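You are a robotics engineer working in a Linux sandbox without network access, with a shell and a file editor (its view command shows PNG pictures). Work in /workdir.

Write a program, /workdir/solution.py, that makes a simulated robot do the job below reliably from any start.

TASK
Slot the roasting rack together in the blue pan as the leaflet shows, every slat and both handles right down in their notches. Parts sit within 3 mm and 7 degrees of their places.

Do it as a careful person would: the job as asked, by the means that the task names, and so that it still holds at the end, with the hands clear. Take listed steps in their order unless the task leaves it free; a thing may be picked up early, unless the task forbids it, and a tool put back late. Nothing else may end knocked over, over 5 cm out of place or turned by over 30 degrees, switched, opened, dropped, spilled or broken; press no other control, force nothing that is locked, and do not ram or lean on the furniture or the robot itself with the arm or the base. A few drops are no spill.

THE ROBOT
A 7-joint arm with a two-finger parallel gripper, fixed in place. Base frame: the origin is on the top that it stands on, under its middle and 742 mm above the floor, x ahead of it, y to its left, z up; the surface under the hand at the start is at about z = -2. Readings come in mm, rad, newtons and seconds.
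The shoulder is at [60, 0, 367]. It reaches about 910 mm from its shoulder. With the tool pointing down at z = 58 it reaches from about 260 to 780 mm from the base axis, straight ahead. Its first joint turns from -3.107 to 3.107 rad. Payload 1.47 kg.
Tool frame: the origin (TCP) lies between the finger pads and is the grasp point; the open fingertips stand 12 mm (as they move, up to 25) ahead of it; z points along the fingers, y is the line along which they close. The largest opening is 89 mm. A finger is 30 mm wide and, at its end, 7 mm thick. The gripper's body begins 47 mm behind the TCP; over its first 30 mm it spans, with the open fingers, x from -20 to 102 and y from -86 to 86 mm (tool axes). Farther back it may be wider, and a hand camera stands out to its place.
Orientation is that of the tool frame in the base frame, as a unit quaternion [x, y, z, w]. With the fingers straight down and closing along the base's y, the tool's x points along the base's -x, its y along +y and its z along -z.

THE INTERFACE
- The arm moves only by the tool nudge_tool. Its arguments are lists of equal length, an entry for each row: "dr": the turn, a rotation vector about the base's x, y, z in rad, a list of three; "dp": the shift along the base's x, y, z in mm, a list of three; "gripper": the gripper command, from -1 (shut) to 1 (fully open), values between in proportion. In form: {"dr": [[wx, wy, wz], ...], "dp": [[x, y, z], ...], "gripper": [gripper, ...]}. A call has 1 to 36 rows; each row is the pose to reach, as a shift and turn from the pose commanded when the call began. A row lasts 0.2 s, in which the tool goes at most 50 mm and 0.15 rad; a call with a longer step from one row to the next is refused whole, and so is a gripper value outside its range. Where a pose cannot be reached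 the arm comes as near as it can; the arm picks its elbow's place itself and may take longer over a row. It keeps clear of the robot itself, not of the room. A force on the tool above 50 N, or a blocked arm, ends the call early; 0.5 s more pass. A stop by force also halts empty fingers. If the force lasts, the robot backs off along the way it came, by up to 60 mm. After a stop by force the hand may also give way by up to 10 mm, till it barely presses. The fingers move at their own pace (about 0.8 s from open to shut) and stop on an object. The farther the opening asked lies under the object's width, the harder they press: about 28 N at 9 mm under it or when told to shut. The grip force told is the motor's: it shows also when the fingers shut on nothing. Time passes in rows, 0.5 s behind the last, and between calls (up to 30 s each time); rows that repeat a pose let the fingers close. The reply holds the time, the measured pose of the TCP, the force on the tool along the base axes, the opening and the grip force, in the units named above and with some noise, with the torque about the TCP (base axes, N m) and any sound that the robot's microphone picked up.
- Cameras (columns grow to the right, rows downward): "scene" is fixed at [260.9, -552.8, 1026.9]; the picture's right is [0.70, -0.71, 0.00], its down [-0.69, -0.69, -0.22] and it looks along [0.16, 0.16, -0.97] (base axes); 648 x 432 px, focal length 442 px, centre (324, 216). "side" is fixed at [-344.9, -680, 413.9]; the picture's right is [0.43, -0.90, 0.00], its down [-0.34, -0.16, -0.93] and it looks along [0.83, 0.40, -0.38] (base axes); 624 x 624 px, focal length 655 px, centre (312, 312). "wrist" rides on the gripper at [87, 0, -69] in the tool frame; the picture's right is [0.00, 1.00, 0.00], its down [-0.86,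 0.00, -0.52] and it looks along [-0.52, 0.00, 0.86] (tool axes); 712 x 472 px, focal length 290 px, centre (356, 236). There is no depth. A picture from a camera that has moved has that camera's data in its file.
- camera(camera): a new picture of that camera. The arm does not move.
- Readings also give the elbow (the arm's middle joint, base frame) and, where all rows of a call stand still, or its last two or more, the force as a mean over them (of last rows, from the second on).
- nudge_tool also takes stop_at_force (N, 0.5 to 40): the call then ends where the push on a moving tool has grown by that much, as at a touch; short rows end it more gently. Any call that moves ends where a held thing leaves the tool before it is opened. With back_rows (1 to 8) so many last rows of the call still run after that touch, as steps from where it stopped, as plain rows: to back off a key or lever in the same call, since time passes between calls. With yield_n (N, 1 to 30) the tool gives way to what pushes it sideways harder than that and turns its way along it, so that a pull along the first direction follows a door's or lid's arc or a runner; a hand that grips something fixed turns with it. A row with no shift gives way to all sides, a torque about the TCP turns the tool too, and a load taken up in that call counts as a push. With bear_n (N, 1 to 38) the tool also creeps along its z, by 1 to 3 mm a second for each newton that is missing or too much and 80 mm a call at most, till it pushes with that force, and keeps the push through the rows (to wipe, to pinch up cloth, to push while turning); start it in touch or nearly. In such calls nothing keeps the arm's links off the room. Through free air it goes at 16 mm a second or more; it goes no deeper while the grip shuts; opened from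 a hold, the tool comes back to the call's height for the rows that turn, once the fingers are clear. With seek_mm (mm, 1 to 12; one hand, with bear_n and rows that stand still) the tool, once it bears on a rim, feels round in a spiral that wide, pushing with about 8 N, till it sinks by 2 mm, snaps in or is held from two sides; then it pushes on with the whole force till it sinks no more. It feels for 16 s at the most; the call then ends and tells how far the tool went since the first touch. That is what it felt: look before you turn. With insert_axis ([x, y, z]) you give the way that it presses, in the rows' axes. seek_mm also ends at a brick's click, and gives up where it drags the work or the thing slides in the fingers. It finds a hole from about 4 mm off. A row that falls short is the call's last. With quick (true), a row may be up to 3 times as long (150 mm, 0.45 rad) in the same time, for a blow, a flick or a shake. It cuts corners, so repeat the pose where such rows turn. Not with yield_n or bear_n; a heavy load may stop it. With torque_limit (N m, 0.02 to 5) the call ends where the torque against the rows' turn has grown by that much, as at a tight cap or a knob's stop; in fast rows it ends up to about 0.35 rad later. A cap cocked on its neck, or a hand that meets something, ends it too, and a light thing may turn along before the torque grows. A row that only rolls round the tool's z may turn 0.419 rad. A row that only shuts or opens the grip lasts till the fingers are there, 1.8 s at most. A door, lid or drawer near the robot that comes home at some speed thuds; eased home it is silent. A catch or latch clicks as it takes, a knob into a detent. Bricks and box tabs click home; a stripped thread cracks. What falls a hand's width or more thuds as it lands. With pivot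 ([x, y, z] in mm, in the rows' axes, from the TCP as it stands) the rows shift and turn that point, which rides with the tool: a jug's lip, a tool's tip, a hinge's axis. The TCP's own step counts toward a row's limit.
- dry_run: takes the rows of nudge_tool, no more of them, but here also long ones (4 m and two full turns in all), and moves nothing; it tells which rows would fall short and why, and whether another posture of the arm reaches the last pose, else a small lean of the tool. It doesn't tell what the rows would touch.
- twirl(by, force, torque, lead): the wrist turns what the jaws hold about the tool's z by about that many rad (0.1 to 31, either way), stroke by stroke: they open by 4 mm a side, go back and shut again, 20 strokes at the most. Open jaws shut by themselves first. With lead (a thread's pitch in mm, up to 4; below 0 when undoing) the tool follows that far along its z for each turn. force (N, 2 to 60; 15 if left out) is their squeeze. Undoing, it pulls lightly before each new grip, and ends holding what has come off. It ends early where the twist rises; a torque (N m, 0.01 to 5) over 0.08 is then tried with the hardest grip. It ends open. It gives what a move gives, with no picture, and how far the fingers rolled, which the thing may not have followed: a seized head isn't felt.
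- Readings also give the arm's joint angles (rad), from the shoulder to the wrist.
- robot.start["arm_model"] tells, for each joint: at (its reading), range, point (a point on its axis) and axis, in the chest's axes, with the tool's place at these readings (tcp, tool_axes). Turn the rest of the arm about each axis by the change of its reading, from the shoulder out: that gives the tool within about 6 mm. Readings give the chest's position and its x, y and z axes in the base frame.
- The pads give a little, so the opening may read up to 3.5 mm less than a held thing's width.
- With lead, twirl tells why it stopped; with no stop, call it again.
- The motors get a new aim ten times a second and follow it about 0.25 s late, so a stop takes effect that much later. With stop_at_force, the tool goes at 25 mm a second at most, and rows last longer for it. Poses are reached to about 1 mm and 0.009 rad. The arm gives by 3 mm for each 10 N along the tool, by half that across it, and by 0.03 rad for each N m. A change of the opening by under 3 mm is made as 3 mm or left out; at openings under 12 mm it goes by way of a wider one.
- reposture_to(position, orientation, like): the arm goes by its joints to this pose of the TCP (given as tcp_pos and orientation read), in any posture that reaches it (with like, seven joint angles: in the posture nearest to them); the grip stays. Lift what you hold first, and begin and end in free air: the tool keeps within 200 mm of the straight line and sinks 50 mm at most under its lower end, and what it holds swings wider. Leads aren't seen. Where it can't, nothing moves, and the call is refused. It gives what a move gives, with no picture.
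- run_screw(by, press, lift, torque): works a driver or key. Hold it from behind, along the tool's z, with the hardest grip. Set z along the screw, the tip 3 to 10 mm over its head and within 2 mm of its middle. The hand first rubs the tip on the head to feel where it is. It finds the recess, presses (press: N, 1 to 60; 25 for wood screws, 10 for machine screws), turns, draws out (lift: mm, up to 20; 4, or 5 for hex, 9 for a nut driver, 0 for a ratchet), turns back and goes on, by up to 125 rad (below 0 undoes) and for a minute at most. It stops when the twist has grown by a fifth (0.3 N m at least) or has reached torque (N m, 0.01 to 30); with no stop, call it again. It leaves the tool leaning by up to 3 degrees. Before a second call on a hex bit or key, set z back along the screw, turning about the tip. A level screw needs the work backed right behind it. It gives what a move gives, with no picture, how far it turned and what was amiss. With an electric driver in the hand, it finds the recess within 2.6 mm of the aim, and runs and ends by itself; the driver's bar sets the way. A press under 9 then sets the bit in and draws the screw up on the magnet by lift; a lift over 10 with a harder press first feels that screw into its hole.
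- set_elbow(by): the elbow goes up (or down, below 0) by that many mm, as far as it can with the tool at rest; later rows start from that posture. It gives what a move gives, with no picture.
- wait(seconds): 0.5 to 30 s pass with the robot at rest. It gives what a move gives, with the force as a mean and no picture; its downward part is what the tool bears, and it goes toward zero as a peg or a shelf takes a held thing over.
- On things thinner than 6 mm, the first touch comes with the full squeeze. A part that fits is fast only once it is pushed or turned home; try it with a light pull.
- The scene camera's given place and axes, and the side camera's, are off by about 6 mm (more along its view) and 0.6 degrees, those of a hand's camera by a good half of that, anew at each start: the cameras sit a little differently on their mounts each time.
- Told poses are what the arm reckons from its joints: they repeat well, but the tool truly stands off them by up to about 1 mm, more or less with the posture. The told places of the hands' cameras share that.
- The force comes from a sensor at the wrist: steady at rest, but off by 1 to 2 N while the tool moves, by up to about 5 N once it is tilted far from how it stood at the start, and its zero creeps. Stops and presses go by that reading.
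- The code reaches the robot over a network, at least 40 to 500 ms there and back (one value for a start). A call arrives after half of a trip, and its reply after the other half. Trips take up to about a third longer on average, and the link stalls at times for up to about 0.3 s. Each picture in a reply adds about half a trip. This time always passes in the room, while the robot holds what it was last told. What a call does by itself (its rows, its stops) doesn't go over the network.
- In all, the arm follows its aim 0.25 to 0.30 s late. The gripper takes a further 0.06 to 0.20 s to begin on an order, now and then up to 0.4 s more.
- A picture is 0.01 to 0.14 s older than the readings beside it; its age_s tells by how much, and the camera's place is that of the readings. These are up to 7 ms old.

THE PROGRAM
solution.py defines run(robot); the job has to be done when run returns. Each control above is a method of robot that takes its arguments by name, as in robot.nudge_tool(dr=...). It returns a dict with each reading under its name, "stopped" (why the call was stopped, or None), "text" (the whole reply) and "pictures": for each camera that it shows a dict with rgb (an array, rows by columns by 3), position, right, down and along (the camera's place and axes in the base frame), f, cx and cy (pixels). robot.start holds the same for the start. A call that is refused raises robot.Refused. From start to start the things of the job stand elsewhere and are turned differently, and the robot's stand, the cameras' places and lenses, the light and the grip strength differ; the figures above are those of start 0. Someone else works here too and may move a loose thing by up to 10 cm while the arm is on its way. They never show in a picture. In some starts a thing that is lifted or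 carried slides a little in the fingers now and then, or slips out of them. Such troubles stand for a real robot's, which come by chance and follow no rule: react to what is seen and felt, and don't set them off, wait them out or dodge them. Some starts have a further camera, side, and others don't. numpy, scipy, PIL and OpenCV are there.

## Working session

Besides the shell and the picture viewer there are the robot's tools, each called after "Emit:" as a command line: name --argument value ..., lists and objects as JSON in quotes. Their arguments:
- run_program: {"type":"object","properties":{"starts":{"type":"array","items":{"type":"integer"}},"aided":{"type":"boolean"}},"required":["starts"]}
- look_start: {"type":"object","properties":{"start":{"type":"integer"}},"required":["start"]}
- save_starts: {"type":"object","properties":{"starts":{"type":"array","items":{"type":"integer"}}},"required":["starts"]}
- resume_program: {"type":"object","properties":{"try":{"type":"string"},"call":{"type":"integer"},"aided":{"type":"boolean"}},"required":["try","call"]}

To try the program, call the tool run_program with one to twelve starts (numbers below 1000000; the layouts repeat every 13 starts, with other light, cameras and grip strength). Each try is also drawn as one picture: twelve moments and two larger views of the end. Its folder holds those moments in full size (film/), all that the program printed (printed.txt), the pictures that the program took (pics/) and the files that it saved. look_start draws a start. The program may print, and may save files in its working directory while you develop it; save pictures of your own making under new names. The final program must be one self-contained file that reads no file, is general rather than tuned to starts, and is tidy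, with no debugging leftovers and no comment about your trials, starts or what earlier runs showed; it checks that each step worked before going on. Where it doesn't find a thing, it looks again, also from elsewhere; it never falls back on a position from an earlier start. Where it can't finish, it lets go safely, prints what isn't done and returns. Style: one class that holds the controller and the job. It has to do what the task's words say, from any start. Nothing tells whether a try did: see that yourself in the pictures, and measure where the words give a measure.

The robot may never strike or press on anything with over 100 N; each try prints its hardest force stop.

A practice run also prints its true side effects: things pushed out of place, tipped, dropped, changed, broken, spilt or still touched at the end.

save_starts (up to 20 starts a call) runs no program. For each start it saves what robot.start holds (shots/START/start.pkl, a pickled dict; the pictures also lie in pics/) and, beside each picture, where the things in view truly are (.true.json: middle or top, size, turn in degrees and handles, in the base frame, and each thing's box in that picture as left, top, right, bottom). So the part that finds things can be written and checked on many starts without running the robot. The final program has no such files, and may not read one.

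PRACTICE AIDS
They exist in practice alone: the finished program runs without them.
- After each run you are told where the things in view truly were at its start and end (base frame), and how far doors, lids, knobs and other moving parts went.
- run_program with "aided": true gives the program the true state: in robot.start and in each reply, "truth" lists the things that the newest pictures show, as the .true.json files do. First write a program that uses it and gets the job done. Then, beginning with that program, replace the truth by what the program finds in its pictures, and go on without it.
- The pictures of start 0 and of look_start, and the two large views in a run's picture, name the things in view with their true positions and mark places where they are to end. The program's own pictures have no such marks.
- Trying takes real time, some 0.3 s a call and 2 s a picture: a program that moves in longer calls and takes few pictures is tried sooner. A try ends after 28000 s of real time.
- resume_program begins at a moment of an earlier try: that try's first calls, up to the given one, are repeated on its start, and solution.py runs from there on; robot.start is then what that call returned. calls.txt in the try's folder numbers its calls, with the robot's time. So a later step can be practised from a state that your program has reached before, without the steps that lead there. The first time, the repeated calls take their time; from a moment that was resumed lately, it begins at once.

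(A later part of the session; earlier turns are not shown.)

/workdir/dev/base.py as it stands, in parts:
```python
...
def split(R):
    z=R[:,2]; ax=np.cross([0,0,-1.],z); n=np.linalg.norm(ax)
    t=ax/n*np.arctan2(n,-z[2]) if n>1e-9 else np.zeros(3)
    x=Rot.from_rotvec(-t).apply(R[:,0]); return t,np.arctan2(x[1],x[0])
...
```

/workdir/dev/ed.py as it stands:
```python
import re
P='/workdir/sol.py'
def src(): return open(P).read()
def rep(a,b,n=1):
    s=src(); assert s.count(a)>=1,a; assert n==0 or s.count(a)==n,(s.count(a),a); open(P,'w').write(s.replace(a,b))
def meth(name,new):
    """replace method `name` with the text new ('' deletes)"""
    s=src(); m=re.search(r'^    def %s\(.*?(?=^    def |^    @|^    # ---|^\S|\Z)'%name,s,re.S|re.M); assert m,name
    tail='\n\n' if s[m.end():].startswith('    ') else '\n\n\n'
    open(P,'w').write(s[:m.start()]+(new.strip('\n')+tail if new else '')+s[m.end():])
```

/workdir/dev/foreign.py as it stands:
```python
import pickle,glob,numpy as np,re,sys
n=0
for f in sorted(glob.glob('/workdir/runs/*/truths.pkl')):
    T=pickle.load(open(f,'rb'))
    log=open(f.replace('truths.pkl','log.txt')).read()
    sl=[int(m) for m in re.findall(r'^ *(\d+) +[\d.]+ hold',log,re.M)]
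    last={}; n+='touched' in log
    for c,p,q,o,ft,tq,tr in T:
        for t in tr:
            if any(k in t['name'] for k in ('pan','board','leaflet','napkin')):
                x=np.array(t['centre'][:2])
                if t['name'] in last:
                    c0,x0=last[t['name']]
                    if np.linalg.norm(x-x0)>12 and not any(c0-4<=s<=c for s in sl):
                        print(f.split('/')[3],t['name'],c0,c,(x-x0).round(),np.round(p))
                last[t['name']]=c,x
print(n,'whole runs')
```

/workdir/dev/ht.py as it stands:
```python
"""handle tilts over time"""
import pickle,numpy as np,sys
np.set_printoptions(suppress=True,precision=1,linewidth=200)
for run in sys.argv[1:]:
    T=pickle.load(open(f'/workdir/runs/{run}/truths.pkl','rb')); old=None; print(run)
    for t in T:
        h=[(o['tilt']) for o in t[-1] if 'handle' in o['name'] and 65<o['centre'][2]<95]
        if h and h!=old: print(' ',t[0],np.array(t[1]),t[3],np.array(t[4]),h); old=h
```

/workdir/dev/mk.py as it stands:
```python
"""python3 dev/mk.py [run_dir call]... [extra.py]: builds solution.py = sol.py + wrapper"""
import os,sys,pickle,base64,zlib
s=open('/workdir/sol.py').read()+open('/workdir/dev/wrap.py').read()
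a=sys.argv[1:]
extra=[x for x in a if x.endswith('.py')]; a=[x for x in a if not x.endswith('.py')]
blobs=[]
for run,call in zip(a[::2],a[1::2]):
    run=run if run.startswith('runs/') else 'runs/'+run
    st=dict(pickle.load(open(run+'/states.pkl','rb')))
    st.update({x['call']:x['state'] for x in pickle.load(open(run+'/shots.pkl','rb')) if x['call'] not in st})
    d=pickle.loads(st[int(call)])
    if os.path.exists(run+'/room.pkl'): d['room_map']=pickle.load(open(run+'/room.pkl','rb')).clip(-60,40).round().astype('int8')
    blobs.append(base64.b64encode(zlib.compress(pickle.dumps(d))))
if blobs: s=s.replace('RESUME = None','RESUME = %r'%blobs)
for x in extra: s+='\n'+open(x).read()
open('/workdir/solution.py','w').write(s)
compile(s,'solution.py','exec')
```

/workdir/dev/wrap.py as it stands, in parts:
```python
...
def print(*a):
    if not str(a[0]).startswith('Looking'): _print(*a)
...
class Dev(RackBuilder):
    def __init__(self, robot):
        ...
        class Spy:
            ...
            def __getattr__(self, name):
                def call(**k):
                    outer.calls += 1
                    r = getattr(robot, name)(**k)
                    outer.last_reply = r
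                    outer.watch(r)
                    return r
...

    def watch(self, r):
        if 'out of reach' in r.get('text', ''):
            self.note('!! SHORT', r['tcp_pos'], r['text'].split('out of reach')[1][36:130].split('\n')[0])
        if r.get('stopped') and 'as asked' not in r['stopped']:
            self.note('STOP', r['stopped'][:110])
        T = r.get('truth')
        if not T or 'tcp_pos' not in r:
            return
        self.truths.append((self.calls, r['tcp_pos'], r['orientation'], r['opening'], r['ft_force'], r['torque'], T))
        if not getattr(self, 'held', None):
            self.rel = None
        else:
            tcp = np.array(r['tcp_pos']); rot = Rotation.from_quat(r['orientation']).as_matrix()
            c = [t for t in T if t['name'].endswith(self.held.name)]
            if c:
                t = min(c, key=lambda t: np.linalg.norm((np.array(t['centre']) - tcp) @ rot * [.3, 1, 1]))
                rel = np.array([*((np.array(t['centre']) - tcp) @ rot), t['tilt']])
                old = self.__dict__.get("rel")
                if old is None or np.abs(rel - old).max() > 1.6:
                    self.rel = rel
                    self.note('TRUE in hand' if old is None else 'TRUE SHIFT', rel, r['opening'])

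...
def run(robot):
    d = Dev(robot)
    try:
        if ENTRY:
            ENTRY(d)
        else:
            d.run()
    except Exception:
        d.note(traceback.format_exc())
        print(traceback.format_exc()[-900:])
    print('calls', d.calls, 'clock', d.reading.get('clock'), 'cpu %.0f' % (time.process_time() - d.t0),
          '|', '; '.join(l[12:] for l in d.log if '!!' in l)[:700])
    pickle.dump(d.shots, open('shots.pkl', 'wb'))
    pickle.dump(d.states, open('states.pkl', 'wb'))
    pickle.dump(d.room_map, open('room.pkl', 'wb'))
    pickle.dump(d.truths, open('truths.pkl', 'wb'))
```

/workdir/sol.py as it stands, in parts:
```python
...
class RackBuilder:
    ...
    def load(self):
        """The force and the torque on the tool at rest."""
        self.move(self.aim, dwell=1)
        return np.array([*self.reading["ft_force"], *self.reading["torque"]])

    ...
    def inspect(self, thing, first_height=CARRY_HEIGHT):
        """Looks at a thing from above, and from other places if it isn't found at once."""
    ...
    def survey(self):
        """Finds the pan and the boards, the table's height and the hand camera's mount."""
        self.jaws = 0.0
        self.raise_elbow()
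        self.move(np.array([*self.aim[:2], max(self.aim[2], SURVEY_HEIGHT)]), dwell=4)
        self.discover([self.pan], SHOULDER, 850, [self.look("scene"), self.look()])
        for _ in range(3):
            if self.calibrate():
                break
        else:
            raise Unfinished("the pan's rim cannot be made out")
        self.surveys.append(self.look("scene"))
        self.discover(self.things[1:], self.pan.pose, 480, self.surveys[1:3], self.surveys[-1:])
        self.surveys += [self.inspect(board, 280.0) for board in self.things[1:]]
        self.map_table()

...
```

Emit:
run_program --starts '[83,84,85,86,87,88,89,90,91,92,93,94]' --aided true

```text
start 83: the program ran to its end; ended at 723 s after 412 calls; force stops 0; side effects: none; picture: runs/043_start83/film.png
truly, at the start (base frame, mm): blue roasting pan middle [486.0, -314.0, 10.0], turned -75.0 degrees; notched plate middle [794.0, -286.0, 37.0], turned 93.0 degrees; notched plate middle [843.0, -283.0, 37.0], turned 93.0 degrees; red lifting handle middle [694.0, -290.0, 36.0], turned 93.0 degrees; steel slat middle [66.0, -286.0, 15.0], turned 92.0 degrees; steel slat middle [97.0, -285.0, 15.0], turned 92.0 degrees; steel slat middle [128.0, -284.0, 15.0], turned 92.0 degrees; steel slat middle [159.0, -282.0, 15.0], turned 92.0 degrees; steel slat middle [190.0, -281.0, 15.0], turned 92.0 degrees; steel slat middle [221.0, -280.0, 15.0], turned 92.0 degrees; steel slat middle [252.0, -278.0, 15.0], turned 92.0 degrees; red lifting handle middle [744.0, -288.0, 36.0], turned 93.0 degrees; slat board middle [159.0, -282.0, 2.0], turned 2.0 degrees; rack leaflet middle [510.0, -12.0, 124.0], turned 4.0 degrees
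truly, at the end (base frame, mm): blue roasting pan middle [482.0, -314.0, 10.0], turned -75.0 degrees; notched plate middle [458.0, -222.0, 29.0], turned -165.0 degrees; notched plate middle [507.0, -406.0, 29.0], turned -165.0 degrees; red lifting handle middle [390.0, -339.0, 74.0], turned 105.0 degrees; steel slat middle [552.0, -296.0, 47.0], turned 105.0 degrees; steel slat middle [413.0, -333.0, 47.0], turned 105.0 degrees; steel slat middle [529.0, -302.0, 42.0], turned 105.0 degrees; steel slat middle [436.0, -326.0, 42.0], turned 105.0 degrees; steel slat middle [506.0, -308.0, 36.0], turned 105.0 degrees; steel slat middle [459.0, -320.0, 36.0], turned 105.0 degrees; steel slat middle [483.0, -314.0, 31.0], turned 105.0 degrees; red lifting handle middle [576.0, -289.0, 74.0], turned 105.0 degrees; plate board middle [771.0, -285.0, 4.0], turned 3.0 degrees; rack leaflet middle [510.0, -12.0, 124.0], turned 4.0 degrees
The rack is slotted together.
calls 412 clock 722.5 cpu 20 | !! SHORT [161.30 -313.30 272.10] row 1; !! SHORT [161.40 -313.50 272.00] row 1; !! SHORT [369.20 -208.30 89.90] row 1; !! SHORT [369.20 -208.20 89.90] row 1; !! SHORT [420.50 -390.60 89.80] row 1; !! SHORT [420.30 -390.70 89.60] row 1; !! wiggle 3.00 2.07 1.77; !! SHORT [-10.80 -322.00 98.40] row 1; !! SHORT [-10.80 -322.10 98.40] row 1; !! SHORT [450.10 -336.10 115.10] row 1; !! SHORT [450.30 -336.00 115.20] row 1; !! SHORT [566.70 -288.50 127.00] row 1; !! slipped handle; !! SHORT [565.70 -256.40 156.80] row 1; !! SHORT [565.70 -256.40 156.80] row 1; !! SHORT [565.70 -256.20 157.10] row 1; !! SHORT [565.60 -256.30 157.10] row 1; !! wiggle 3.00 2.26 2.46; !! SHORT [618.40 -286.00 126.80] ro

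start 84: the program ran to its end; ended at 673 s after 386 calls; force stops 0; side effects: none; picture: runs/043_start84/film.png
truly, at the start (base frame, mm): blue roasting pan middle [439.0, 320.0, 11.0], turned 91.0 degrees; notched plate middle [504.0, 675.0, 38.0], turned 173.0 degrees; notched plate middle [510.0, 725.0, 38.0], turned 173.0 degrees; red lifting handle middle [491.0, 576.0, 38.0], turned 173.0 degrees; steel slat middle [424.0, -64.0, 16.0], turned 176.0 degrees; steel slat middle [426.0, -33.0, 16.0], turned 176.0 degrees; steel slat middle [428.0, -2.0, 16.0], turned 176.0 degrees; steel slat middle [430.0, 29.0, 16.0], turned 176.0 degrees; steel slat middle [433.0, 60.0, 16.0], turned 176.0 degrees; steel slat middle [435.0, 91.0, 16.0], turned 176.0 degrees; steel slat middle [437.0, 122.0, 16.0], turned 176.0 degrees; red lifting handle middle [497.0, 626.0, 38.0], turned 173.0 degrees; slat board middle [430.0, 29.0, 3.0], turned 86.0 degrees
truly, at the end (base frame, mm): blue roasting pan middle [437.0, 321.0, 11.0], turned 90.0 degrees; notched plate middle [437.0, 416.0, 30.0], turned -180.0 degrees; notched plate middle [438.0, 226.0, 30.0], turned -180.0 degrees; red lifting handle middle [341.0, 320.0, 76.0], turned -90.0 degrees; steel slat middle [509.0, 321.0, 49.0], turned -90.0 degrees; steel slat middle [365.0, 320.0, 49.0], turned -90.0 degrees; steel slat middle [485.0, 321.0, 43.0], turned -90.0 degrees; steel slat middle [390.0, 320.0, 43.0], turned -90.0 degrees; steel slat middle [462.0, 321.0, 38.0], turned -90.0 degrees; steel slat middle [414.0, 320.0, 38.0], turned -90.0 degrees; steel slat middle [437.0, 320.0, 32.0], turned -90.0 degrees; red lifting handle middle [533.0, 321.0, 76.0], turned -90.0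 degrees; plate board middle [501.0, 654.0, 5.0], turned 82.0 degrees; rack leaflet middle [137.0, 403.0, 126.0], turned 94.0 degrees; slat board middle [431.0, 25.0, 3.0], turned 86.0 degrees
The rack is slotted together.
calls 386 clock 673.3 cpu 13 | !! SHORT [499.20 62.30 331.50] row 1; !! SHORT [499.40 62.20 332.30] row 1; !! SHORT [390.30 221.90 100.60] row 1; !! SHORT [390.30 221.90 100.50] row 1; !! SHORT [366.00 221.10 105.20] row 1; !! SHORT [366.00 221.10 105.20] row 1; !! SHORT [449.00 -159.60 99.40] row 1; !! SHORT [449.00 -159.60 99.30] row 1; !! SHORT [414.30 222.80 105.80] row 1; !! SHORT [414.20 222.70 105.50] row 1; !! SHORT [438.20 223.10 111.00] row 1; !! SHORT [438.20 223.00 110.90] row 1; !! SHORT [461.80 223.00 116.50] row 1; !! SHORT [461.80 223.10 116.50] row 1; !! SHORT [437.30 388.00 86.00] row 1; !! SHORT [481.70 -98.70 86.30] row 1; !! pinch -6.03

start 85: the program ran to its end; ended at 825 s after 436 calls; force stops 0; side effects: none; picture: runs/043_start85/film.png
truly, at the start (base frame, mm): blue roasting pan middle [488.0, -10.0, 15.0], turned 140.0 degrees; notched plate middle [267.0, 271.0, 42.0], turned -113.0 degrees; notched plate middle [221.0, 290.0, 42.0], turned -113.0 degrees; red lifting handle middle [359.0, 231.0, 41.0], turned -113.0 degrees; steel slat middle [797.0, -228.0, 20.0], turned -132.0 degrees; steel slat middle [774.0, -207.0, 20.0], turned -132.0 degrees; steel slat middle [751.0, -187.0, 20.0], turned -132.0 degrees; steel slat middle [728.0, -166.0, 20.0], turned -132.0 degrees; steel slat middle [705.0, -145.0, 20.0], turned -132.0 degrees; steel slat middle [682.0, -125.0, 20.0], turned -132.0 degrees; steel slat middle [659.0, -104.0, 20.0], turned -132.0 degrees; red lifting handle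 middle [313.0, 251.0, 41.0], turned -113.0 degrees; rack leaflet middle [328.0, -236.0, 129.0], turned 139.0 degrees; plate board middle [290.0, 261.0, 9.0], turned 157.0 degrees
truly, at the end (base frame, mm): blue roasting pan middle [482.0, -8.0, 15.0], turned 141.0 degrees; notched plate middle [407.0, 51.0, 34.0], turned -129.0 degrees; notched plate middle [556.0, -67.0, 34.0], turned -129.0 degrees; red lifting handle middle [422.0, -83.0, 79.0], turned 142.0 degrees; steel slat middle [527.0, 48.0, 52.0], turned 142.0 degrees; steel slat middle [437.0, -65.0, 52.0], turned 142.0 degrees; steel slat middle [512.0, 30.0, 47.0], turned 142.0 degrees; steel slat middle [452.0, -45.0, 47.0], turned 142.0 degrees; steel slat middle [497.0, 11.0, 41.0], turned 142.0 degrees; steel slat middle [467.0, -27.0, 41.0], turned 142.0 degrees; steel slat middle [481.0, -8.0, 36.0], turned 142.0 degrees; red lifting handle middle [542.0, 67.0, 79.0], turned 142.0 degrees; slat board middle [725.0, -166.0, 7.0], turned 138.0 degrees; rack leaflet middle [328.0, -236.0, 129.0], turned 139.0 degrees; plate board middle [288.0, 260.0, 9.0], turned 157.0 degrees
The rack is slotted together.
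calls 436 clock 824.8 cpu 33 | !! SHORT [458.10 65.00 338.50] row 1; !! slipped plate; !! wiggle 3.00 2.50 1.90; !! wiggle 3.00 2.20 2.00; !! SHORT [650.40 0.70 102.70] row 1; !! SHORT [674.20 -20.50 103.10] row 1; !! SHORT [674.10 -20.80 103.10] row 1; !! SHORT [697.00 -40.50 103.80] row 1; !! SHORT [720.30 -61.60 103.10] row 1; !! SHORT [720.30 -61.60 103.60] row 1; !! SHORT [454.50 36.50 115.30] row 1; !! SHORT [454.50 36.50 115.30] row 1; !! wiggle 3.00 2.34 2.14; !! SHORT [767.10 -104.80 103.50] row 1; !! slipped slat; !! SHORT [741.30 -131.60 162.00] row 1; !! wiggle 3.00 3.61 3.31; !! pinch 6.38

start 86: the program ran to its end; ended at 815 s after 411 calls; force stops 0; side effects: none; picture: runs/043_start86/film.png
truly, at the start (base frame, mm): blue roasting pan middle [207.0, -387.0, 12.0], turned 85.0 degrees; notched plate middle [319.0, -70.0, 39.0], turned 174.0 degrees; notched plate middle [324.0, -20.0, 39.0], turned 174.0 degrees; red lifting handle middle [309.0, -169.0, 39.0], turned 174.0 degrees; steel slat middle [194.0, -773.0, 17.0], turned 173.0 degrees; steel slat middle [198.0, -742.0, 17.0], turned 173.0 degrees; steel slat middle [201.0, -711.0, 17.0], turned 173.0 degrees; steel slat middle [205.0, -681.0, 17.0], turned 173.0 degrees; steel slat middle [209.0, -650.0, 17.0], turned 173.0 degrees; steel slat middle [213.0, -619.0, 17.0], turned 173.0 degrees; steel slat middle [216.0, -588.0, 17.0], turned 173.0 degrees; red lifting handle middle [314.0, -120.0, 39.0], turned 174.0 degrees; plate board middle [316.0, -95.0, 6.0], turned 84.0 degrees; slat board middle [205.0, -681.0, 4.0], turned 83.0 degrees; rack leaflet middle [-62.0, -356.0, 127.0], turned 77.0 degrees
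truly, at the end (base frame, mm): blue roasting pan middle [210.0, -384.0, 12.0], turned 85.0 degrees; notched plate middle [218.0, -289.0, 31.0], turned 175.0 degrees; notched plate middle [200.0, -479.0, 31.0], turned 175.0 degrees; red lifting handle middle [113.0, -375.0, 77.0], turned 85.0 degrees; steel slat middle [281.0, -390.0, 50.0], turned 85.0 degrees; steel slat middle [138.0, -377.0, 50.0], turned 85.0 degrees; steel slat middle [257.0, -388.0, 44.0], turned 84.0 degrees; steel slat middle [162.0, -379.0, 44.0], turned 85.0 degrees; steel slat middle [233.0, -386.0, 39.0], turned 85.0 degrees; steel slat middle [185.0, -382.0, 39.0], turned 84.0 degrees; steel slat middle [209.0, -384.0, 33.0], turned 84.0 degrees; red lifting handle middle [305.0, -392.0, 77.0], turned 85.0 degrees; slat board middle [203.0, -685.0, 4.0], turned 82.0 degrees; rack leaflet middle [-62.0, -356.0, 127.0], turned 77.0 degrees; plate board middle [317.0, -93.0, 6.0], turned 83.0 degrees
The rack is slotted together.
calls 411 clock 814.7 cpu 12 | !! SHORT [351.90 -100.60 274.60] row 1; !! wiggle 3.00 9.50 0.20; !! SHORT [290.80 -539.40 100.00] row 1; !! SHORT [290.60 -539.60 100.00] row 1; !! SHORT [303.30 -332.70 106.70] row 1; !! SHORT [282.20 -601.10 100.30] row 1; !! SHORT [282.30 -601.10 100.30] row 1; !! SHORT [326.70 -335.50 112.40] row 1; !! SHORT [326.70 -335.50 112.40] row 1; !! SHORT [277.60 -632.20 100.20] row 1; !! SHORT [350.40 -338.10 117.60] row 1; !! SHORT [185.90 -587.90 87.70] row 1; !! SHORT [195.70 -517.00 93.80] row 1; !! SHORT [361.60 -4.30 194.80] row 1; !! pinch 6.00; !! pinch -6.25

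start 87: the program ran to its end; ended at 709 s after 386 calls; force stops 0; side effects: none; picture: runs/043_start87/film.png
truly, at the start (base frame, mm): blue roasting pan middle [217.0, 526.0, 16.0], turned 91.0 degrees; notched plate middle [235.0, 871.0, 43.0], turned 171.0 degrees; notched plate middle [243.0, 920.0, 43.0], turned 171.0 degrees; red lifting handle middle [219.0, 772.0, 43.0], turned 171.0 degrees; steel slat middle [288.0, 133.0, 21.0], turned -169.0 degrees; steel slat middle [282.0, 163.0, 21.0], turned -169.0 degrees; steel slat middle [276.0, 194.0, 21.0], turned -169.0 degrees; steel slat middle [270.0, 224.0, 21.0], turned -169.0 degrees; steel slat middle [264.0, 255.0, 21.0], turned -169.0 degrees; steel slat middle [258.0, 285.0, 21.0], turned -169.0 degrees; steel slat middle [252.0, 315.0, 21.0], turned -169.0 degrees; red lifting handle middle [227.0, 821.0, 43.0], turned 171.0 degrees; rack leaflet middle [-76.0, 490.0, 131.0], turned 91.0 degrees; slat board middle [270.0, 224.0, 8.0], turned 101.0 degrees
truly, at the end (base frame, mm): blue roasting pan middle [286.0, 524.0, 16.0], turned 91.0 degrees; notched plate middle [284.0, 618.0, 35.0], turned -179.0 degrees; notched plate middle [288.0, 428.0, 35.0], turned -179.0 degrees; red lifting handle middle [190.0, 522.0, 81.0], turned -89.0 degrees; steel slat middle [358.0, 524.0, 54.0], turned -89.0 degrees; steel slat middle [214.0, 522.0, 54.0], turned -89.0 degrees; steel slat middle [334.0, 524.0, 48.0], turned -89.0 degrees; steel slat middle [238.0, 522.0, 48.0], turned -89.0 degrees; steel slat middle [310.0, 523.0, 43.0], turned -89.0 degrees; steel slat middle [262.0, 523.0, 43.0], turned -89.0 degrees; steel slat middle [286.0, 523.0, 37.0], turned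 -89.0 degrees; red lifting handle middle [382.0, 524.0, 81.0], turned -89.0 degrees; plate board middle [230.0, 848.0, 10.0], turned 81.0 degrees; slat board middle [271.0, 221.0, 8.0], turned 102.0 degrees
The rack is slotted together.
calls 386 clock 708.6 cpu 14 | !! SHORT [304.70 231.40 277.70] row 1; !! SHORT [346.80 398.80 120.50] row 1; !! SHORT [187.70 575.20 151.10] row 1; !! SHORT [187.70 575.20 151.10] row 1

start 88: the program ran to its end; ended at 725 s after 377 calls; force stops 0; side effects: none; picture: runs/043_start88/film.png
truly, at the start (base frame, mm): blue roasting pan middle [598.0, 47.0, 17.0], turned 135.0 degrees; notched plate middle [796.0, 293.0, 44.0], turned 143.0 degrees; notched plate middle [826.0, 333.0, 44.0], turned 143.0 degrees; red lifting handle middle [735.0, 213.0, 43.0], turned 143.0 degrees; steel slat middle [287.0, -218.0, 22.0], turned 136.0 degrees; steel slat middle [308.0, -196.0, 22.0], turned 136.0 degrees; steel slat middle [330.0, -173.0, 22.0], turned 136.0 degrees; steel slat middle [351.0, -151.0, 22.0], turned 136.0 degrees; steel slat middle [372.0, -128.0, 22.0], turned 136.0 degrees; steel slat middle [394.0, -106.0, 22.0], turned 136.0 degrees; steel slat middle [415.0, -83.0, 22.0], turned 136.0 degrees; red lifting handle middle [765.0, 253.0, 43.0], turned 143.0 degrees; rack leaflet middle [357.0, 310.0, 131.0], turned 35.0 degrees; slat board middle [351.0, -151.0, 9.0], turned 46.0 degrees
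truly, at the end (base frame, mm): blue roasting pan middle [596.0, 42.0, 17.0], turned 136.0 degrees; notched plate middle [529.0, 109.0, 36.0], turned -134.0 degrees; notched plate middle [664.0, -24.0, 36.0], turned -134.0 degrees; red lifting handle middle [530.0, -26.0, 81.0], turned 136.0 degrees; steel slat middle [647.0, 94.0, 54.0], turned 136.0 degrees; steel slat middle [546.0, -9.0, 54.0], turned 136.0 degrees; steel slat middle [630.0, 77.0, 49.0], turned 136.0 degrees; steel slat middle [562.0, 8.0, 49.0], turned 136.0 degrees; steel slat middle [613.0, 60.0, 43.0], turned 136.0 degrees; steel slat middle [579.0, 26.0, 43.0], turned 136.0 degrees; steel slat middle [597.0, 43.0, 38.0], turned 136.0 degrees; red lifting handle middle [663.0, 111.0, 81.0], turned 136.0 degrees; plate board middle [779.0, 271.0, 11.0], turned 53.0 degrees; rack leaflet middle [357.0, 310.0, 131.0], turned 35.0 degrees
The rack is slotted together.
calls 377 clock 724.5 cpu 12 | !! SHORT [460.80 96.90 347.60] row 1; !! SHORT [460.90 96.90 347.70] row 1; !! SHORT [599.00 51.80 345.20] row 1; !! SHORT [598.40 47.10 100.40] row 1; !! SHORT [598.40 47.10 100.40] row 1; !! SHORT [376.50 -173.70 278.70] row 1; !! wiggle 3.00 9.30 0.00; !! SHORT [578.90 -85.40 96.80] row 1; !! SHORT [578.90 -85.40 96.80] row 1; !! SHORT [244.60 -298.10 104.70] row 1; !! SHORT [244.60 -298.10 104.70] row 1; !! SHORT [576.50 -28.00 122.70] row 1; !! pinch -5.25; !! pinch 5.38

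start 89: the program ran to its end; ended at 880 s after 462 calls; force stops 0; side effects: none; picture: runs/043_start89/film.png
truly, at the start (base frame, mm): blue roasting pan middle [450.0, -365.0, 16.0], turned 5.0 degrees; notched plate middle [751.0, -271.0, 43.0], turned 92.0 degrees; notched plate middle [801.0, -270.0, 43.0], turned 92.0 degrees; red lifting handle middle [651.0, -274.0, 42.0], turned 92.0 degrees; steel slat middle [31.0, -337.0, 21.0], turned 91.0 degrees; steel slat middle [62.0, -336.0, 21.0], turned 91.0 degrees; steel slat middle [93.0, -335.0, 21.0], turned 91.0 degrees; steel slat middle [124.0, -334.0, 21.0], turned 91.0 degrees; steel slat middle [155.0, -334.0, 21.0], turned 91.0 degrees; steel slat middle [186.0, -333.0, 21.0], turned 91.0 degrees; steel slat middle [217.0, -332.0, 21.0], turned 91.0 degrees; red lifting handle middle [701.0, -273.0, 42.0], turned 92.0 degrees; slat board middle [124.0, -334.0, 8.0], turned 1.0 degrees; rack leaflet middle [461.0, -24.0, 130.0], turned 10.0 degrees
truly, at the end (base frame, mm): blue roasting pan middle [449.0, -368.0, 16.0], turned 5.0 degrees; notched plate middle [544.0, -360.0, 35.0], turned 95.0 degrees; notched plate middle [354.0, -376.0, 35.0], turned 95.0 degrees; red lifting handle middle [441.0, -272.0, 80.0], turned -175.0 degrees; steel slat middle [454.0, -440.0, 53.0], turned -175.0 degrees; steel slat middle [443.0, -297.0, 53.0], turned -175.0 degrees; steel slat middle [453.0, -416.0, 48.0], turned -175.0 degrees; steel slat middle [445.0, -320.0, 48.0], turned -175.0 degrees; steel slat middle [451.0, -393.0, 42.0], turned -175.0 degrees; steel slat middle [447.0, -344.0, 42.0], turned -175.0 degrees; steel slat middle [449.0, -369.0, 37.0],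 turned -175.0 degrees; red lifting handle middle [457.0, -464.0, 80.0], turned -175.0 degrees; plate board middle [728.0, -273.0, 10.0], turned 2.0 degrees; rack leaflet middle [461.0, -24.0, 130.0], turned 10.0 degrees
The rack is slotted together.
calls 462 clock 879.9 cpu 42 | !! SHORT [124.80 -364.60 277.90] row 1; !! wiggle 3.00 3.00 2.80; !! slipped slat; !! SHORT [398.40 -351.90 110.20] row 1; !! SHORT [398.40 -351.90 110.10] row 1; !! SHORT [402.10 -400.10 110.40] row 1; !! SHORT [402.20 -400.10 110.30] row 1; !! slipped slat; !! wiggle 3.00 4.54 4.24; !! wiggle 3.00 2.41 2.31; !! SHORT [406.90 -448.00 120.80] row 1; !! SHORT [406.90 -448.00 120.80] row 1; !! slipped handle; !! SHORT [550.70 -308.90 162.80] row 1; !! SHORT [550.50 -309.40 162.70] row 1; !! SHORT [551.10 -309.20 162.60] row 1; !! SHORT [521.40 -281.20 104.30] row 1; !! SHORT [521.40 -281.20 104.20] row 1; !! prop; !! SHORT [551.20 -285.20 96.10] row 1; !! SHORT [550.90 -285.60 162.60] row 1; !

start 90: the program ran to its end; ended at 682 s after 403 calls; force stops 0; side effects: none; picture: runs/043_start90/film.png
truly, at the start (base frame, mm): blue roasting pan middle [525.0, -250.0, 8.0], turned -69.0 degrees; notched plate middle [832.0, -204.0, 35.0], turned 98.0 degrees; notched plate middle [881.0, -196.0, 35.0], turned 98.0 degrees; red lifting handle middle [733.0, -218.0, 35.0], turned 98.0 degrees; steel slat middle [117.0, -293.0, 13.0], turned 97.0 degrees; steel slat middle [148.0, -290.0, 13.0], turned 97.0 degrees; steel slat middle [179.0, -286.0, 13.0], turned 97.0 degrees; steel slat middle [209.0, -282.0, 13.0], turned 97.0 degrees; steel slat middle [240.0, -279.0, 13.0], turned 97.0 degrees; steel slat middle [271.0, -275.0, 13.0], turned 97.0 degrees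; steel slat middle [302.0, -272.0, 13.0], turned 97.0 degrees; red lifting handle middle [782.0, -211.0, 35.0], turned 98.0 degrees; rack leaflet middle [467.0, 44.0, 123.0], turned 16.0 degrees
truly, at the end (base frame, mm): blue roasting pan middle [522.0, -252.0, 8.0], turned -69.0 degrees; notched plate middle [489.0, -163.0, 27.0], turned -159.0 degrees; notched plate middle [557.0, -340.0, 27.0], turned -159.0 degrees; red lifting handle middle [434.0, -286.0, 73.0], turned 111.0 degrees; steel slat middle [590.0, -226.0, 46.0], turned 111.0 degrees; steel slat middle [455.0, -278.0, 46.0], turned 111.0 degrees; steel slat middle [567.0, -235.0, 40.0], turned 111.0 degrees; steel slat middle [478.0, -269.0, 40.0], turned 111.0 degrees; steel slat middle [545.0, -243.0, 35.0], turned 111.0 degrees; steel slat middle [500.0, -260.0, 35.0], turned 111.0 degrees; steel slat middle [523.0, -252.0, 29.0], turned 111.0 degrees; red lifting handle middle [613.0, -217.0, 73.0], turned 111.0 degrees; plate board middle [806.0, -201.0, 2.0], turned 8.0 degrees; rack leaflet middle [467.0, 44.0, 123.0], turned 16.0 degrees
The rack is slotted together.
calls 403 clock 681.5 cpu 14 | !! SHORT [462.50 -13.80 288.00] row 1; !! SHORT [462.60 -13.70 288.40] row 1; !! SHORT [521.20 -249.00 345.20] row 1; !! SHORT [215.40 -321.00 271.00] row 1; !! SHORT [483.50 -345.20 88.60] row 1; !! SHORT [118.50 -334.20 96.40] row 1; !! SHORT [118.50 -334.20 96.40] row 1; !! SHORT [481.50 -306.80 108.60] row 1; !! SHORT [370.00 -351.50 114.20] row 1; !! SHORT [526.60 -289.60 148.70] row 1; !! SHORT [526.60 -289.60 148.70] row 1; !! SHORT [149.40 -328.90 191.20] row 1; !! SHORT [149.40 -328.80 191.20] row 1; !! SHORT [244.30 -339.00 84.10] row 1; !! SHORT [244.10 -339.10 84.20] row 1; !! pinch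 -4.76; !! pinch -5.50

start 91: the program ran to its end; ended at 656 s after 349 calls; force stops 0; side effects: none; picture: runs/043_start91/film.png
truly, at the start (base frame, mm): blue roasting pan middle [456.0, -351.0, 8.0], turned -10.0 degrees; notched plate middle [771.0, -346.0, 35.0], turned 87.0 degrees; notched plate middle [821.0, -348.0, 35.0], turned 87.0 degrees; red lifting handle middle [672.0, -341.0, 35.0], turned 87.0 degrees; steel slat middle [43.0, -311.0, 13.0], turned 93.0 degrees; steel slat middle [74.0, -309.0, 13.0], turned 93.0 degrees; steel slat middle [105.0, -307.0, 13.0], turned 93.0 degrees; steel slat middle [136.0, -306.0, 13.0], turned 93.0 degrees; steel slat middle [167.0, -304.0, 13.0], turned 93.0 degrees; steel slat middle [198.0, -303.0, 13.0], turned 93.0 degrees; steel slat middle [229.0, -301.0, 13.0], turned 93.0 degrees; red lifting handle middle [722.0, -343.0, 35.0], turned 87.0 degrees; rack leaflet middle [490.0, -50.0, 123.0], turned -1.0 degrees
truly, at the end (base frame, mm): blue roasting pan middle [453.0, -356.0, 8.0], turned -10.0 degrees; notched plate middle [359.0, -340.0, 27.0], turned 80.0 degrees; notched plate middle [546.0, -372.0, 27.0], turned 80.0 degrees; red lifting handle middle [437.0, -450.0, 73.0], turned 170.0 degrees; steel slat middle [464.0, -286.0, 46.0], turned 170.0 degrees; steel slat middle [440.0, -427.0, 46.0], turned 170.0 degrees; steel slat middle [460.0, -309.0, 40.0], turned 170.0 degrees; steel slat middle [444.0, -403.0, 40.0], turned 170.0 degrees; steel slat middle [456.0, -333.0, 35.0], turned 170.0 degrees; steel slat middle [448.0, -380.0, 35.0], turned 170.0 degrees; steel slat middle [452.0, -356.0, 29.0], turned 170.0 degrees; red lifting handle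 middle [468.0, -261.0, 73.0], turned 170.0 degrees; rack leaflet middle [490.0, -50.0, 123.0], turned -1.0 degrees; plate board middle [743.0, -339.0, 2.0], turned -4.0 degrees; slat board middle [133.0, -307.0, 0.0], turned 3.0 degrees
The rack is slotted together.
calls 349 clock 655.4 cpu 12 | !! SHORT [138.40 -339.70 270.60] row 1; !! SHORT [138.40 -339.70 270.80] row 1; !! SHORT [445.70 -389.40 89.50] row 1; !! SHORT [445.70 -389.40 89.50] row 1

start 92: the program ran to its end; ended at 667 s after 377 calls; force stops 0; side effects: none; picture: runs/043_start92/film.png
truly, at the start (base frame, mm): blue roasting pan middle [280.0, -357.0, 12.0], turned 95.0 degrees; notched plate middle [345.0, -6.0, 39.0], turned 171.0 degrees; notched plate middle [353.0, 44.0, 39.0], turned 171.0 degrees; red lifting handle middle [329.0, -104.0, 39.0], turned 171.0 degrees; steel slat middle [283.0, -745.0, 17.0], turned 178.0 degrees; steel slat middle [284.0, -714.0, 17.0], turned 178.0 degrees; steel slat middle [286.0, -683.0, 17.0], turned 178.0 degrees; steel slat middle [287.0, -652.0, 17.0], turned 178.0 degrees; steel slat middle [288.0, -621.0, 17.0], turned 178.0 degrees; steel slat middle [290.0, -590.0, 17.0], turned 178.0 degrees; steel slat middle [291.0, -559.0, 17.0], turned 178.0 degrees; red lifting handle middle [337.0, -55.0, 39.0], turned 171.0 degrees; rack leaflet middle [11.0, -369.0, 127.0], turned 86.0 degrees
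truly, at the end (base frame, mm): blue roasting pan middle [285.0, -352.0, 12.0], turned 94.0 degrees; notched plate middle [278.0, -258.0, 31.0], turned -176.0 degrees; notched plate middle [292.0, -447.0, 31.0], turned -176.0 degrees; red lifting handle middle [189.0, -360.0, 77.0], turned 94.0 degrees; steel slat middle [357.0, -347.0, 50.0], turned 94.0 degrees; steel slat middle [213.0, -358.0, 50.0], turned 94.0 degrees; steel slat middle [333.0, -349.0, 44.0], turned 94.0 degrees; steel slat middle [237.0, -356.0, 44.0], turned 94.0 degrees; steel slat middle [309.0, -351.0, 39.0], turned 94.0 degrees; steel slat middle [261.0, -354.0, 39.0], turned 94.0 degrees; steel slat middle [285.0, -353.0, 33.0], turned 94.0 degrees; red lifting handle middle [381.0, -345.0, 77.0], turned 94.0 degrees; slat board middle [288.0, -655.0, 4.0], turned 87.0 degrees; rack leaflet middle [11.0, -369.0, 127.0], turned 86.0 degrees; plate board middle [342.0, -33.0, 6.0], turned 80.0 degrees
The rack is slotted together.
calls 377 clock 667.3 cpu 11 | !! SHORT [369.70 -38.90 274.20] row 1; !! SHORT [369.90 -38.90 274.40] row 1; !! SHORT [377.90 13.80 194.70] row 1; !! SHORT [377.90 13.80 194.70] row 1; !! SHORT [383.60 86.90 114.80] row 1; !! SHORT [383.70 86.80 114.80] row 1; !! SHORT [320.90 -370.40 91.60] row 1; !! SHORT [320.80 -370.40 91.80] row 1; !! wiggle 3.00 8.90 -0.20; !! SHORT [303.40 -482.50 100.40] row 1; !! SHORT [298.90 -544.30 100.60] row 1; !! SHORT [315.40 -324.50 107.00] row 1; !! SHORT [315.40 -324.50 106.90] row 1; !! SHORT [297.30 -575.60 100.30] row 1; !! SHORT [295.80 -607.30 100.10] row 1; !! SHORT [339.00 -322.70 111.90] row 1; !! SHORT [363.30 -322.50 117.20] row 1; !! SHORT [363.30 -322.40 117.20] row 1; !! SH

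start 93: the program ran to its end; ended at 769 s after 418 calls; force stops 0; side effects: none; picture: runs/043_start93/film.png
truly, at the start (base frame, mm): blue roasting pan middle [396.0, 463.0, 14.0], turned 76.0 degrees; notched plate middle [407.0, 795.0, 41.0], turned 179.0 degrees; notched plate middle [408.0, 845.0, 41.0], turned 179.0 degrees; red lifting handle middle [405.0, 695.0, 41.0], turned 179.0 degrees; steel slat middle [338.0, 57.0, 19.0], turned 175.0 degrees; steel slat middle [341.0, 88.0, 19.0], turned 175.0 degrees; steel slat middle [344.0, 119.0, 19.0], turned 175.0 degrees; steel slat middle [346.0, 150.0, 19.0], turned 175.0 degrees; steel slat middle [349.0, 180.0, 19.0], turned 175.0 degrees; steel slat middle [352.0, 211.0, 19.0], turned 175.0 degrees; steel slat middle [355.0, 242.0, 19.0], turned 175.0 degrees; red lifting handle middle [406.0, 745.0, 41.0], turned 179.0 degrees; rack leaflet middle [48.0, 436.0, 129.0], turned 93.0 degrees
truly, at the end (base frame, mm): blue roasting pan middle [401.0, 459.0, 14.0], turned 77.0 degrees; notched plate middle [423.0, 552.0, 33.0], turned 167.0 degrees; notched plate middle [380.0, 367.0, 33.0], turned 167.0 degrees; red lifting handle middle [308.0, 481.0, 79.0], turned -103.0 degrees; steel slat middle [472.0, 442.0, 52.0], turned -103.0 degrees; steel slat middle [331.0, 475.0, 52.0], turned -103.0 degrees; steel slat middle [448.0, 448.0, 46.0], turned -103.0 degrees; steel slat middle [355.0, 470.0, 46.0], turned -103.0 degrees; steel slat middle [425.0, 453.0, 41.0], turned -103.0 degrees; steel slat middle [378.0, 464.0, 41.0], turned -103.0 degrees; steel slat middle [402.0, 459.0, 35.0], turned -103.0 degrees; red lifting handle middle [495.0, 437.0, 79.0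], turned -103.0 degrees; plate board middle [407.0, 769.0, 8.0], turned 90.0 degrees; slat board middle [344.0, 148.0, 6.0], turned 86.0 degrees
The rack is slotted together.
calls 418 clock 768.9 cpu 14 | !! SHORT [382.10 148.30 276.40] row 1; !! SHORT [408.50 512.50 197.20] row 1; !! SHORT [332.60 16.30 196.70] row 1; !! SHORT [332.60 16.30 196.80] row 1; !! SHORT [449.00 371.40 95.00] row 1; !! SHORT [407.30 339.70 102.90] row 1; !! SHORT [407.30 339.70 102.90] row 1; !! SHORT [385.60 343.80 109.10] row 1; !! SHORT [385.60 343.90 109.10] row 1; !! SHORT [432.10 334.20 109.20] row 1; !! SHORT [432.20 334.20 109.30] row 1; !! SHORT [338.60 353.70 119.90] row 1; !! SHORT [338.60 353.70 119.90] row 1; !! SHORT [479.40 324.70 120.30] row 1; !! SHORT [479.40 324.60 120.10] row 1; !! SHORT [342.90 493.40 131.50] row 1; !! SHORT [334.40 17.30 196.30] row 1; !! SHORT [334.40 17.30 196.30] row 1; !!

start 94: the program ran to its end; ended at 798 s after 381 calls; force stops 0; side effects: none; picture: runs/043_start94/film.png
truly, at the start (base frame, mm): blue roasting pan middle [461.0, -315.0, 13.0], turned -2.0 degrees; notched plate middle [792.0, -327.0, 40.0], turned 84.0 degrees; notched plate middle [842.0, -332.0, 40.0], turned 84.0 degrees; red lifting handle middle [692.0, -316.0, 39.0], turned 84.0 degrees; steel slat middle [63.0, -336.0, 18.0], turned 96.0 degrees; steel slat middle [94.0, -333.0, 18.0], turned 96.0 degrees; steel slat middle [125.0, -330.0, 18.0], turned 96.0 degrees; steel slat middle [155.0, -326.0, 18.0], turned 96.0 degrees; steel slat middle [186.0, -323.0, 18.0], turned 96.0 degrees; steel slat middle [217.0, -319.0, 18.0], turned 96.0 degrees; steel slat middle [248.0, -316.0, 18.0], turned 96.0 degrees; red lifting handle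 middle [742.0, -321.0, 39.0], turned 84.0 degrees; rack leaflet middle [458.0, -15.0, 127.0], turned -1.0 degrees
truly, at the end (base frame, mm): blue roasting pan middle [454.0, -319.0, 13.0], turned -3.0 degrees; notched plate middle [359.0, -314.0, 32.0], turned 87.0 degrees; notched plate middle [548.0, -323.0, 32.0], turned 87.0 degrees; red lifting handle middle [448.0, -415.0, 77.0], turned 177.0 degrees; steel slat middle [456.0, -247.0, 50.0], turned 177.0 degrees; steel slat middle [450.0, -391.0, 50.0], turned 177.0 degrees; steel slat middle [455.0, -271.0, 45.0], turned 177.0 degrees; steel slat middle [451.0, -367.0, 45.0], turned 177.0 degrees; steel slat middle [454.0, -295.0, 39.0], turned 177.0 degrees; steel slat middle [452.0, -343.0, 39.0], turned 177.0 degrees; steel slat middle [454.0, -318.0, 34.0], turned 177.0 degrees; red lifting handle middle [457.0, -223.0, 77.0], turned 177.0 degrees; rack leaflet middle [458.0, -15.0, 127.0], turned -1.0 degrees; plate board middle [762.0, -323.0, 7.0], turned -6.0 degrees; slat board middle [151.0, -325.0, 5.0], turned 6.0 degrees
The rack is slotted together.
calls 381 clock 797.6 cpu 12 | !! SHORT [496.80 -46.90 329.80] row 1; !! SHORT [496.70 -47.70 329.80] row 1; !! SHORT [159.50 -353.80 274.60] row 1; !! wiggle 3.00 2.50 2.30; !! wiggle 3.00 3.20 3.00; !! SHORT [350.60 -418.30 107.70] row 1; !! wiggle 3.00 2.54 2.44; !! SHORT [347.30 -491.00 152.90] row 1; !! wiggle 3.00 3.48 3.08; !! SHORT [497.80 -416.90 148.10] row 1; !! pinch 6.00
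```

```bash
cd /workdir && sed -i "s/        if 'out of reach' in r.get('text', ''):/        if 'out of reach' in r.get('text', '') and name != 'set_elbow':/; s/outer.watch(r)/outer.watch(r, name)/; s/def watch(self, r):/def watch(self, r, name):/" dev/wrap.py
for r in runs/043_*; do for c in $(grep "SHORT" $r/log.txt | awk '{print $1}'); do sed -n ${c}p $r/calls.txt | awk -v r=$r '{print $4=="set_elbow" ? $4 : r" "$0}'; done; done | sort | uniq -c; grep -H -E "!! short|STOP|!! pressed|caught|peck" runs/043_*/log.txt | cut -c6-150; python3 dev/foreign.py | grep 043; for r in runs/043_*; do python3 dev/ht.py $(basename $r) | tail -1 | cut -c1-200; done
```

```text
    167 set_elbow
043_start83/log.txt: 272  456.8 STOP stopped in row 3: the held thing left the tool; the commanded pose is now the measured one
043_start85/log.txt:  67  128.0 STOP stopped in row 4: the held thing left the tool; the commanded pose is now the measured one
043_start85/log.txt: 274  498.8 STOP stopped in row 4: the held thing left the tool; the commanded pose is now the measured one
043_start89/log.txt: 194  344.5 STOP stopped in row 4: the held thing left the tool; the commanded pose is now the measured one
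043_start89/log.txt: 324  596.8 STOP stopped in row 4: the held thing left the tool; the commanded pose is now the measured one
043_start87 blue roasting pan 9 11 [58. -2.] [215. 525. 103.]
  407 [ 575.2 -289.3  109.6] 16.8 [ 0.5 -0.4 -0.4] [0, 0]
  381 [532.8 321.8 110.6] 16.7 [ 0.1  0.2 -0.5] [0, 0]
  429 [422.1 -82.8 115.3] 16.7 [ 0.1  0.3 -0.1] [0, 0]
  406 [ 304.4 -393.3  112.6] 16.8 [-0.5  0.1 -0.1] [0, 0]
  338 [372.8 419.6 150.6] 0.0 [-0.4  0.3  0.3] [0, 0]
  372 [663.5 111.  117.2] 16.8 [-0.4  0.1 -0.7] [0, 0]
  455 [ 439.8 -272.1  116. ] 16.6 [ 0.4 -0.6 -0.2] [0, 0]
  398 [ 612.1 -218.   108.8] 16.6 [-0.6 -0.4 -0.2] [0, 0]
  303 [ 394.  -287.1  143.7] 0.0 [-0.5  0.2 -0.2] [0, 0]
  331 [ 385.8 -345.8  147. ] 0.0 [-0.1  0.1  0.1] [0, 0]
  413 [494.3 437.2 114.3] 16.8 [ 0.   0.  -0.1] [0, 0]
  374 [ 449.2 -414.1  113.1] 16.8 [ 0.9  1.2 -0.1] [0, 0]
```

```bash
cd /workdir && cat > dev/p.py <<'EOF'
from ed import *
rep('''        self.surveys += [self.inspect(board, 280.0) for board in self.things[1:]]
''','''        self.surveys += [self.inspect(thing, 280.0)
                         for thing in (self.slat_board, self.pan, self.plate_board)]
''')
EOF
cd dev && python3 p.py; cd ..; cat dev/drop.py; python3 - <<'EOF'
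import glob,re,pickle,numpy as np
for f in sorted(glob.glob('/workdir/runs/*/log.txt')):
    run=f.split('/')[3]
    if int(run[:3])<20: continue
    L=open(f).read().splitlines()
    g=None
    for i,l in enumerate(L):
        w=l.split()
        if len(w)>2 and w[2] in('grip','shut','flipped'): g=(int(w[0]),float(w[1]),w[2])
        if '!! slipped' in l and not any('DROP' in x for x in L[max(0,i-6):i]):
            T={t[0]:t for t in pickle.load(open(f.replace('log.txt','truths.pkl'),'rb'))}
            c=int(w[0])
            if c in T and g and g[0] in T: print(run,w[-1],g[2],'+%d calls'%(c-g[0]),'%.1fs'%(float(w[1])-g[1]),(np.array(T[c][1])-T[g[0]][1]).round())
EOF
```

```text
# practice only: lets parts fall on purpose, to exercise the recovery
CHANCE = dict(plate=0.25, slat=0.3, handle=0.3)
FAR = 0.15
_pick = Dev.pick
def _dropping_pick(self, kind):
    _pick(self, kind)
    rng = np.random.default_rng([int(abs(x) * 10) for x in self.robot.start['tcp_pos']] + [sum(s.done for s in self.seats), SEED])
    if rng.random() > CHANCE[kind.name]:
        return
    toward = (self.pan.pose - self.aim) * [1, 1, 0]
    far = rng.random() < FAR
    p = self.aim + self.aim_rot @ (rng.normal(size=3) * [4, 4, 0]) + (toward * rng.uniform(0.05, 1.1) if far else -UP * rng.uniform(0, 45))
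    self.move(p, self.aim_rot @ turn(rng.normal(size=3) * [0.06, 0.02, 0.02]))
    self.note('!! DROP', kind.name, 'far' if far else '')
    self.set_jaws(kind.jaws + 8)
    self.forget_hold()
    self.move(self.aim + UP * 60)
    raise Astray('dropped')
Dev.pick = _dropping_pick
SEED = 2
020_start10 plate shut +3 calls 7.3s [   7. -255.   77.]
020_start11 plate shut +2 calls 3.3s [-4.  0. 33.]
020_start13 slat grip +1 calls 1.7s [-1. -0. 26.]
020_start15 slat shut +2 calls 3.9s [16. -2. 52.]
020_start19 handle shut +15 calls 27.6s [  13. -179.   88.]
020_start19 handle shut +3 calls 6.5s [ -2.   2. 194.]
020_start8 plate shut +2 calls 2.6s [-0.  1.  8.]
020_start8 plate shut +3 calls 5.8s [-78. -58.  60.]
022_start22 plate grip +2 calls 3.0s [-0. -0. 76.]
022_start22 slat grip +3 calls 4.4s [-15.  97.  88.]
022_start30 slat flipped +2 calls 2.8s [ 2.  1. 55.]
023_start26 plate shut +2 calls 4.0s [ 6.  0. 52.]
026_start45 slat grip +3 calls 4.5s [  9. 156.  88.]
034_start52 slat grip +2 calls 3.3s [-1. -0. 88.]
034_start54 slat grip +3 calls 4.2s [29. 61. 88.]
034_start58 plate grip +3 calls 5.1s [  47. -211.   88.]
034_start61 slat grip +1 calls 2.1s [-0. -0. 25.]
034_start62 plate grip +35 calls 78.9s [-150. -255.  123.]
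035_start62 plate grip +5 calls 8.4s [-220. -197.   37.]
043_start83 handle grip +2 calls 2.9s [-1.  0. 60.]
043_start85 plate grip +2 calls 3.3s [-0.  0. 88.]
043_start85 slat grip +2 calls 3.2s [-1. -0. 86.]
043_start89 slat grip +1 calls 1.7s [ 0. -0. 25.]
043_start89 slat grip +2 calls 3.1s [-0.  0. 87.]
043_start89 handle grip +3 calls 5.0s [-49. -55. 126.]
```

```bash
cd /workdir && sed -i 's/^CHANCE = .*/CHANCE = dict(plate=0.4, slat=0.25, handle=0.4)/; s/^FAR = .*/FAR = 0.45/; s/^SEED = .*/SEED = 3/' dev/drop.py && sed -i "s/for l in d.log if '!!' in l)\[:700\]/for l in d.log if '!!' in l and 'wiggle' not in l and 'pinch' not in l).replace('!! ', '')[:500]/" dev/wrap.py && python3 dev/mk.py dev/drop.py
```

```text
(no output)
```

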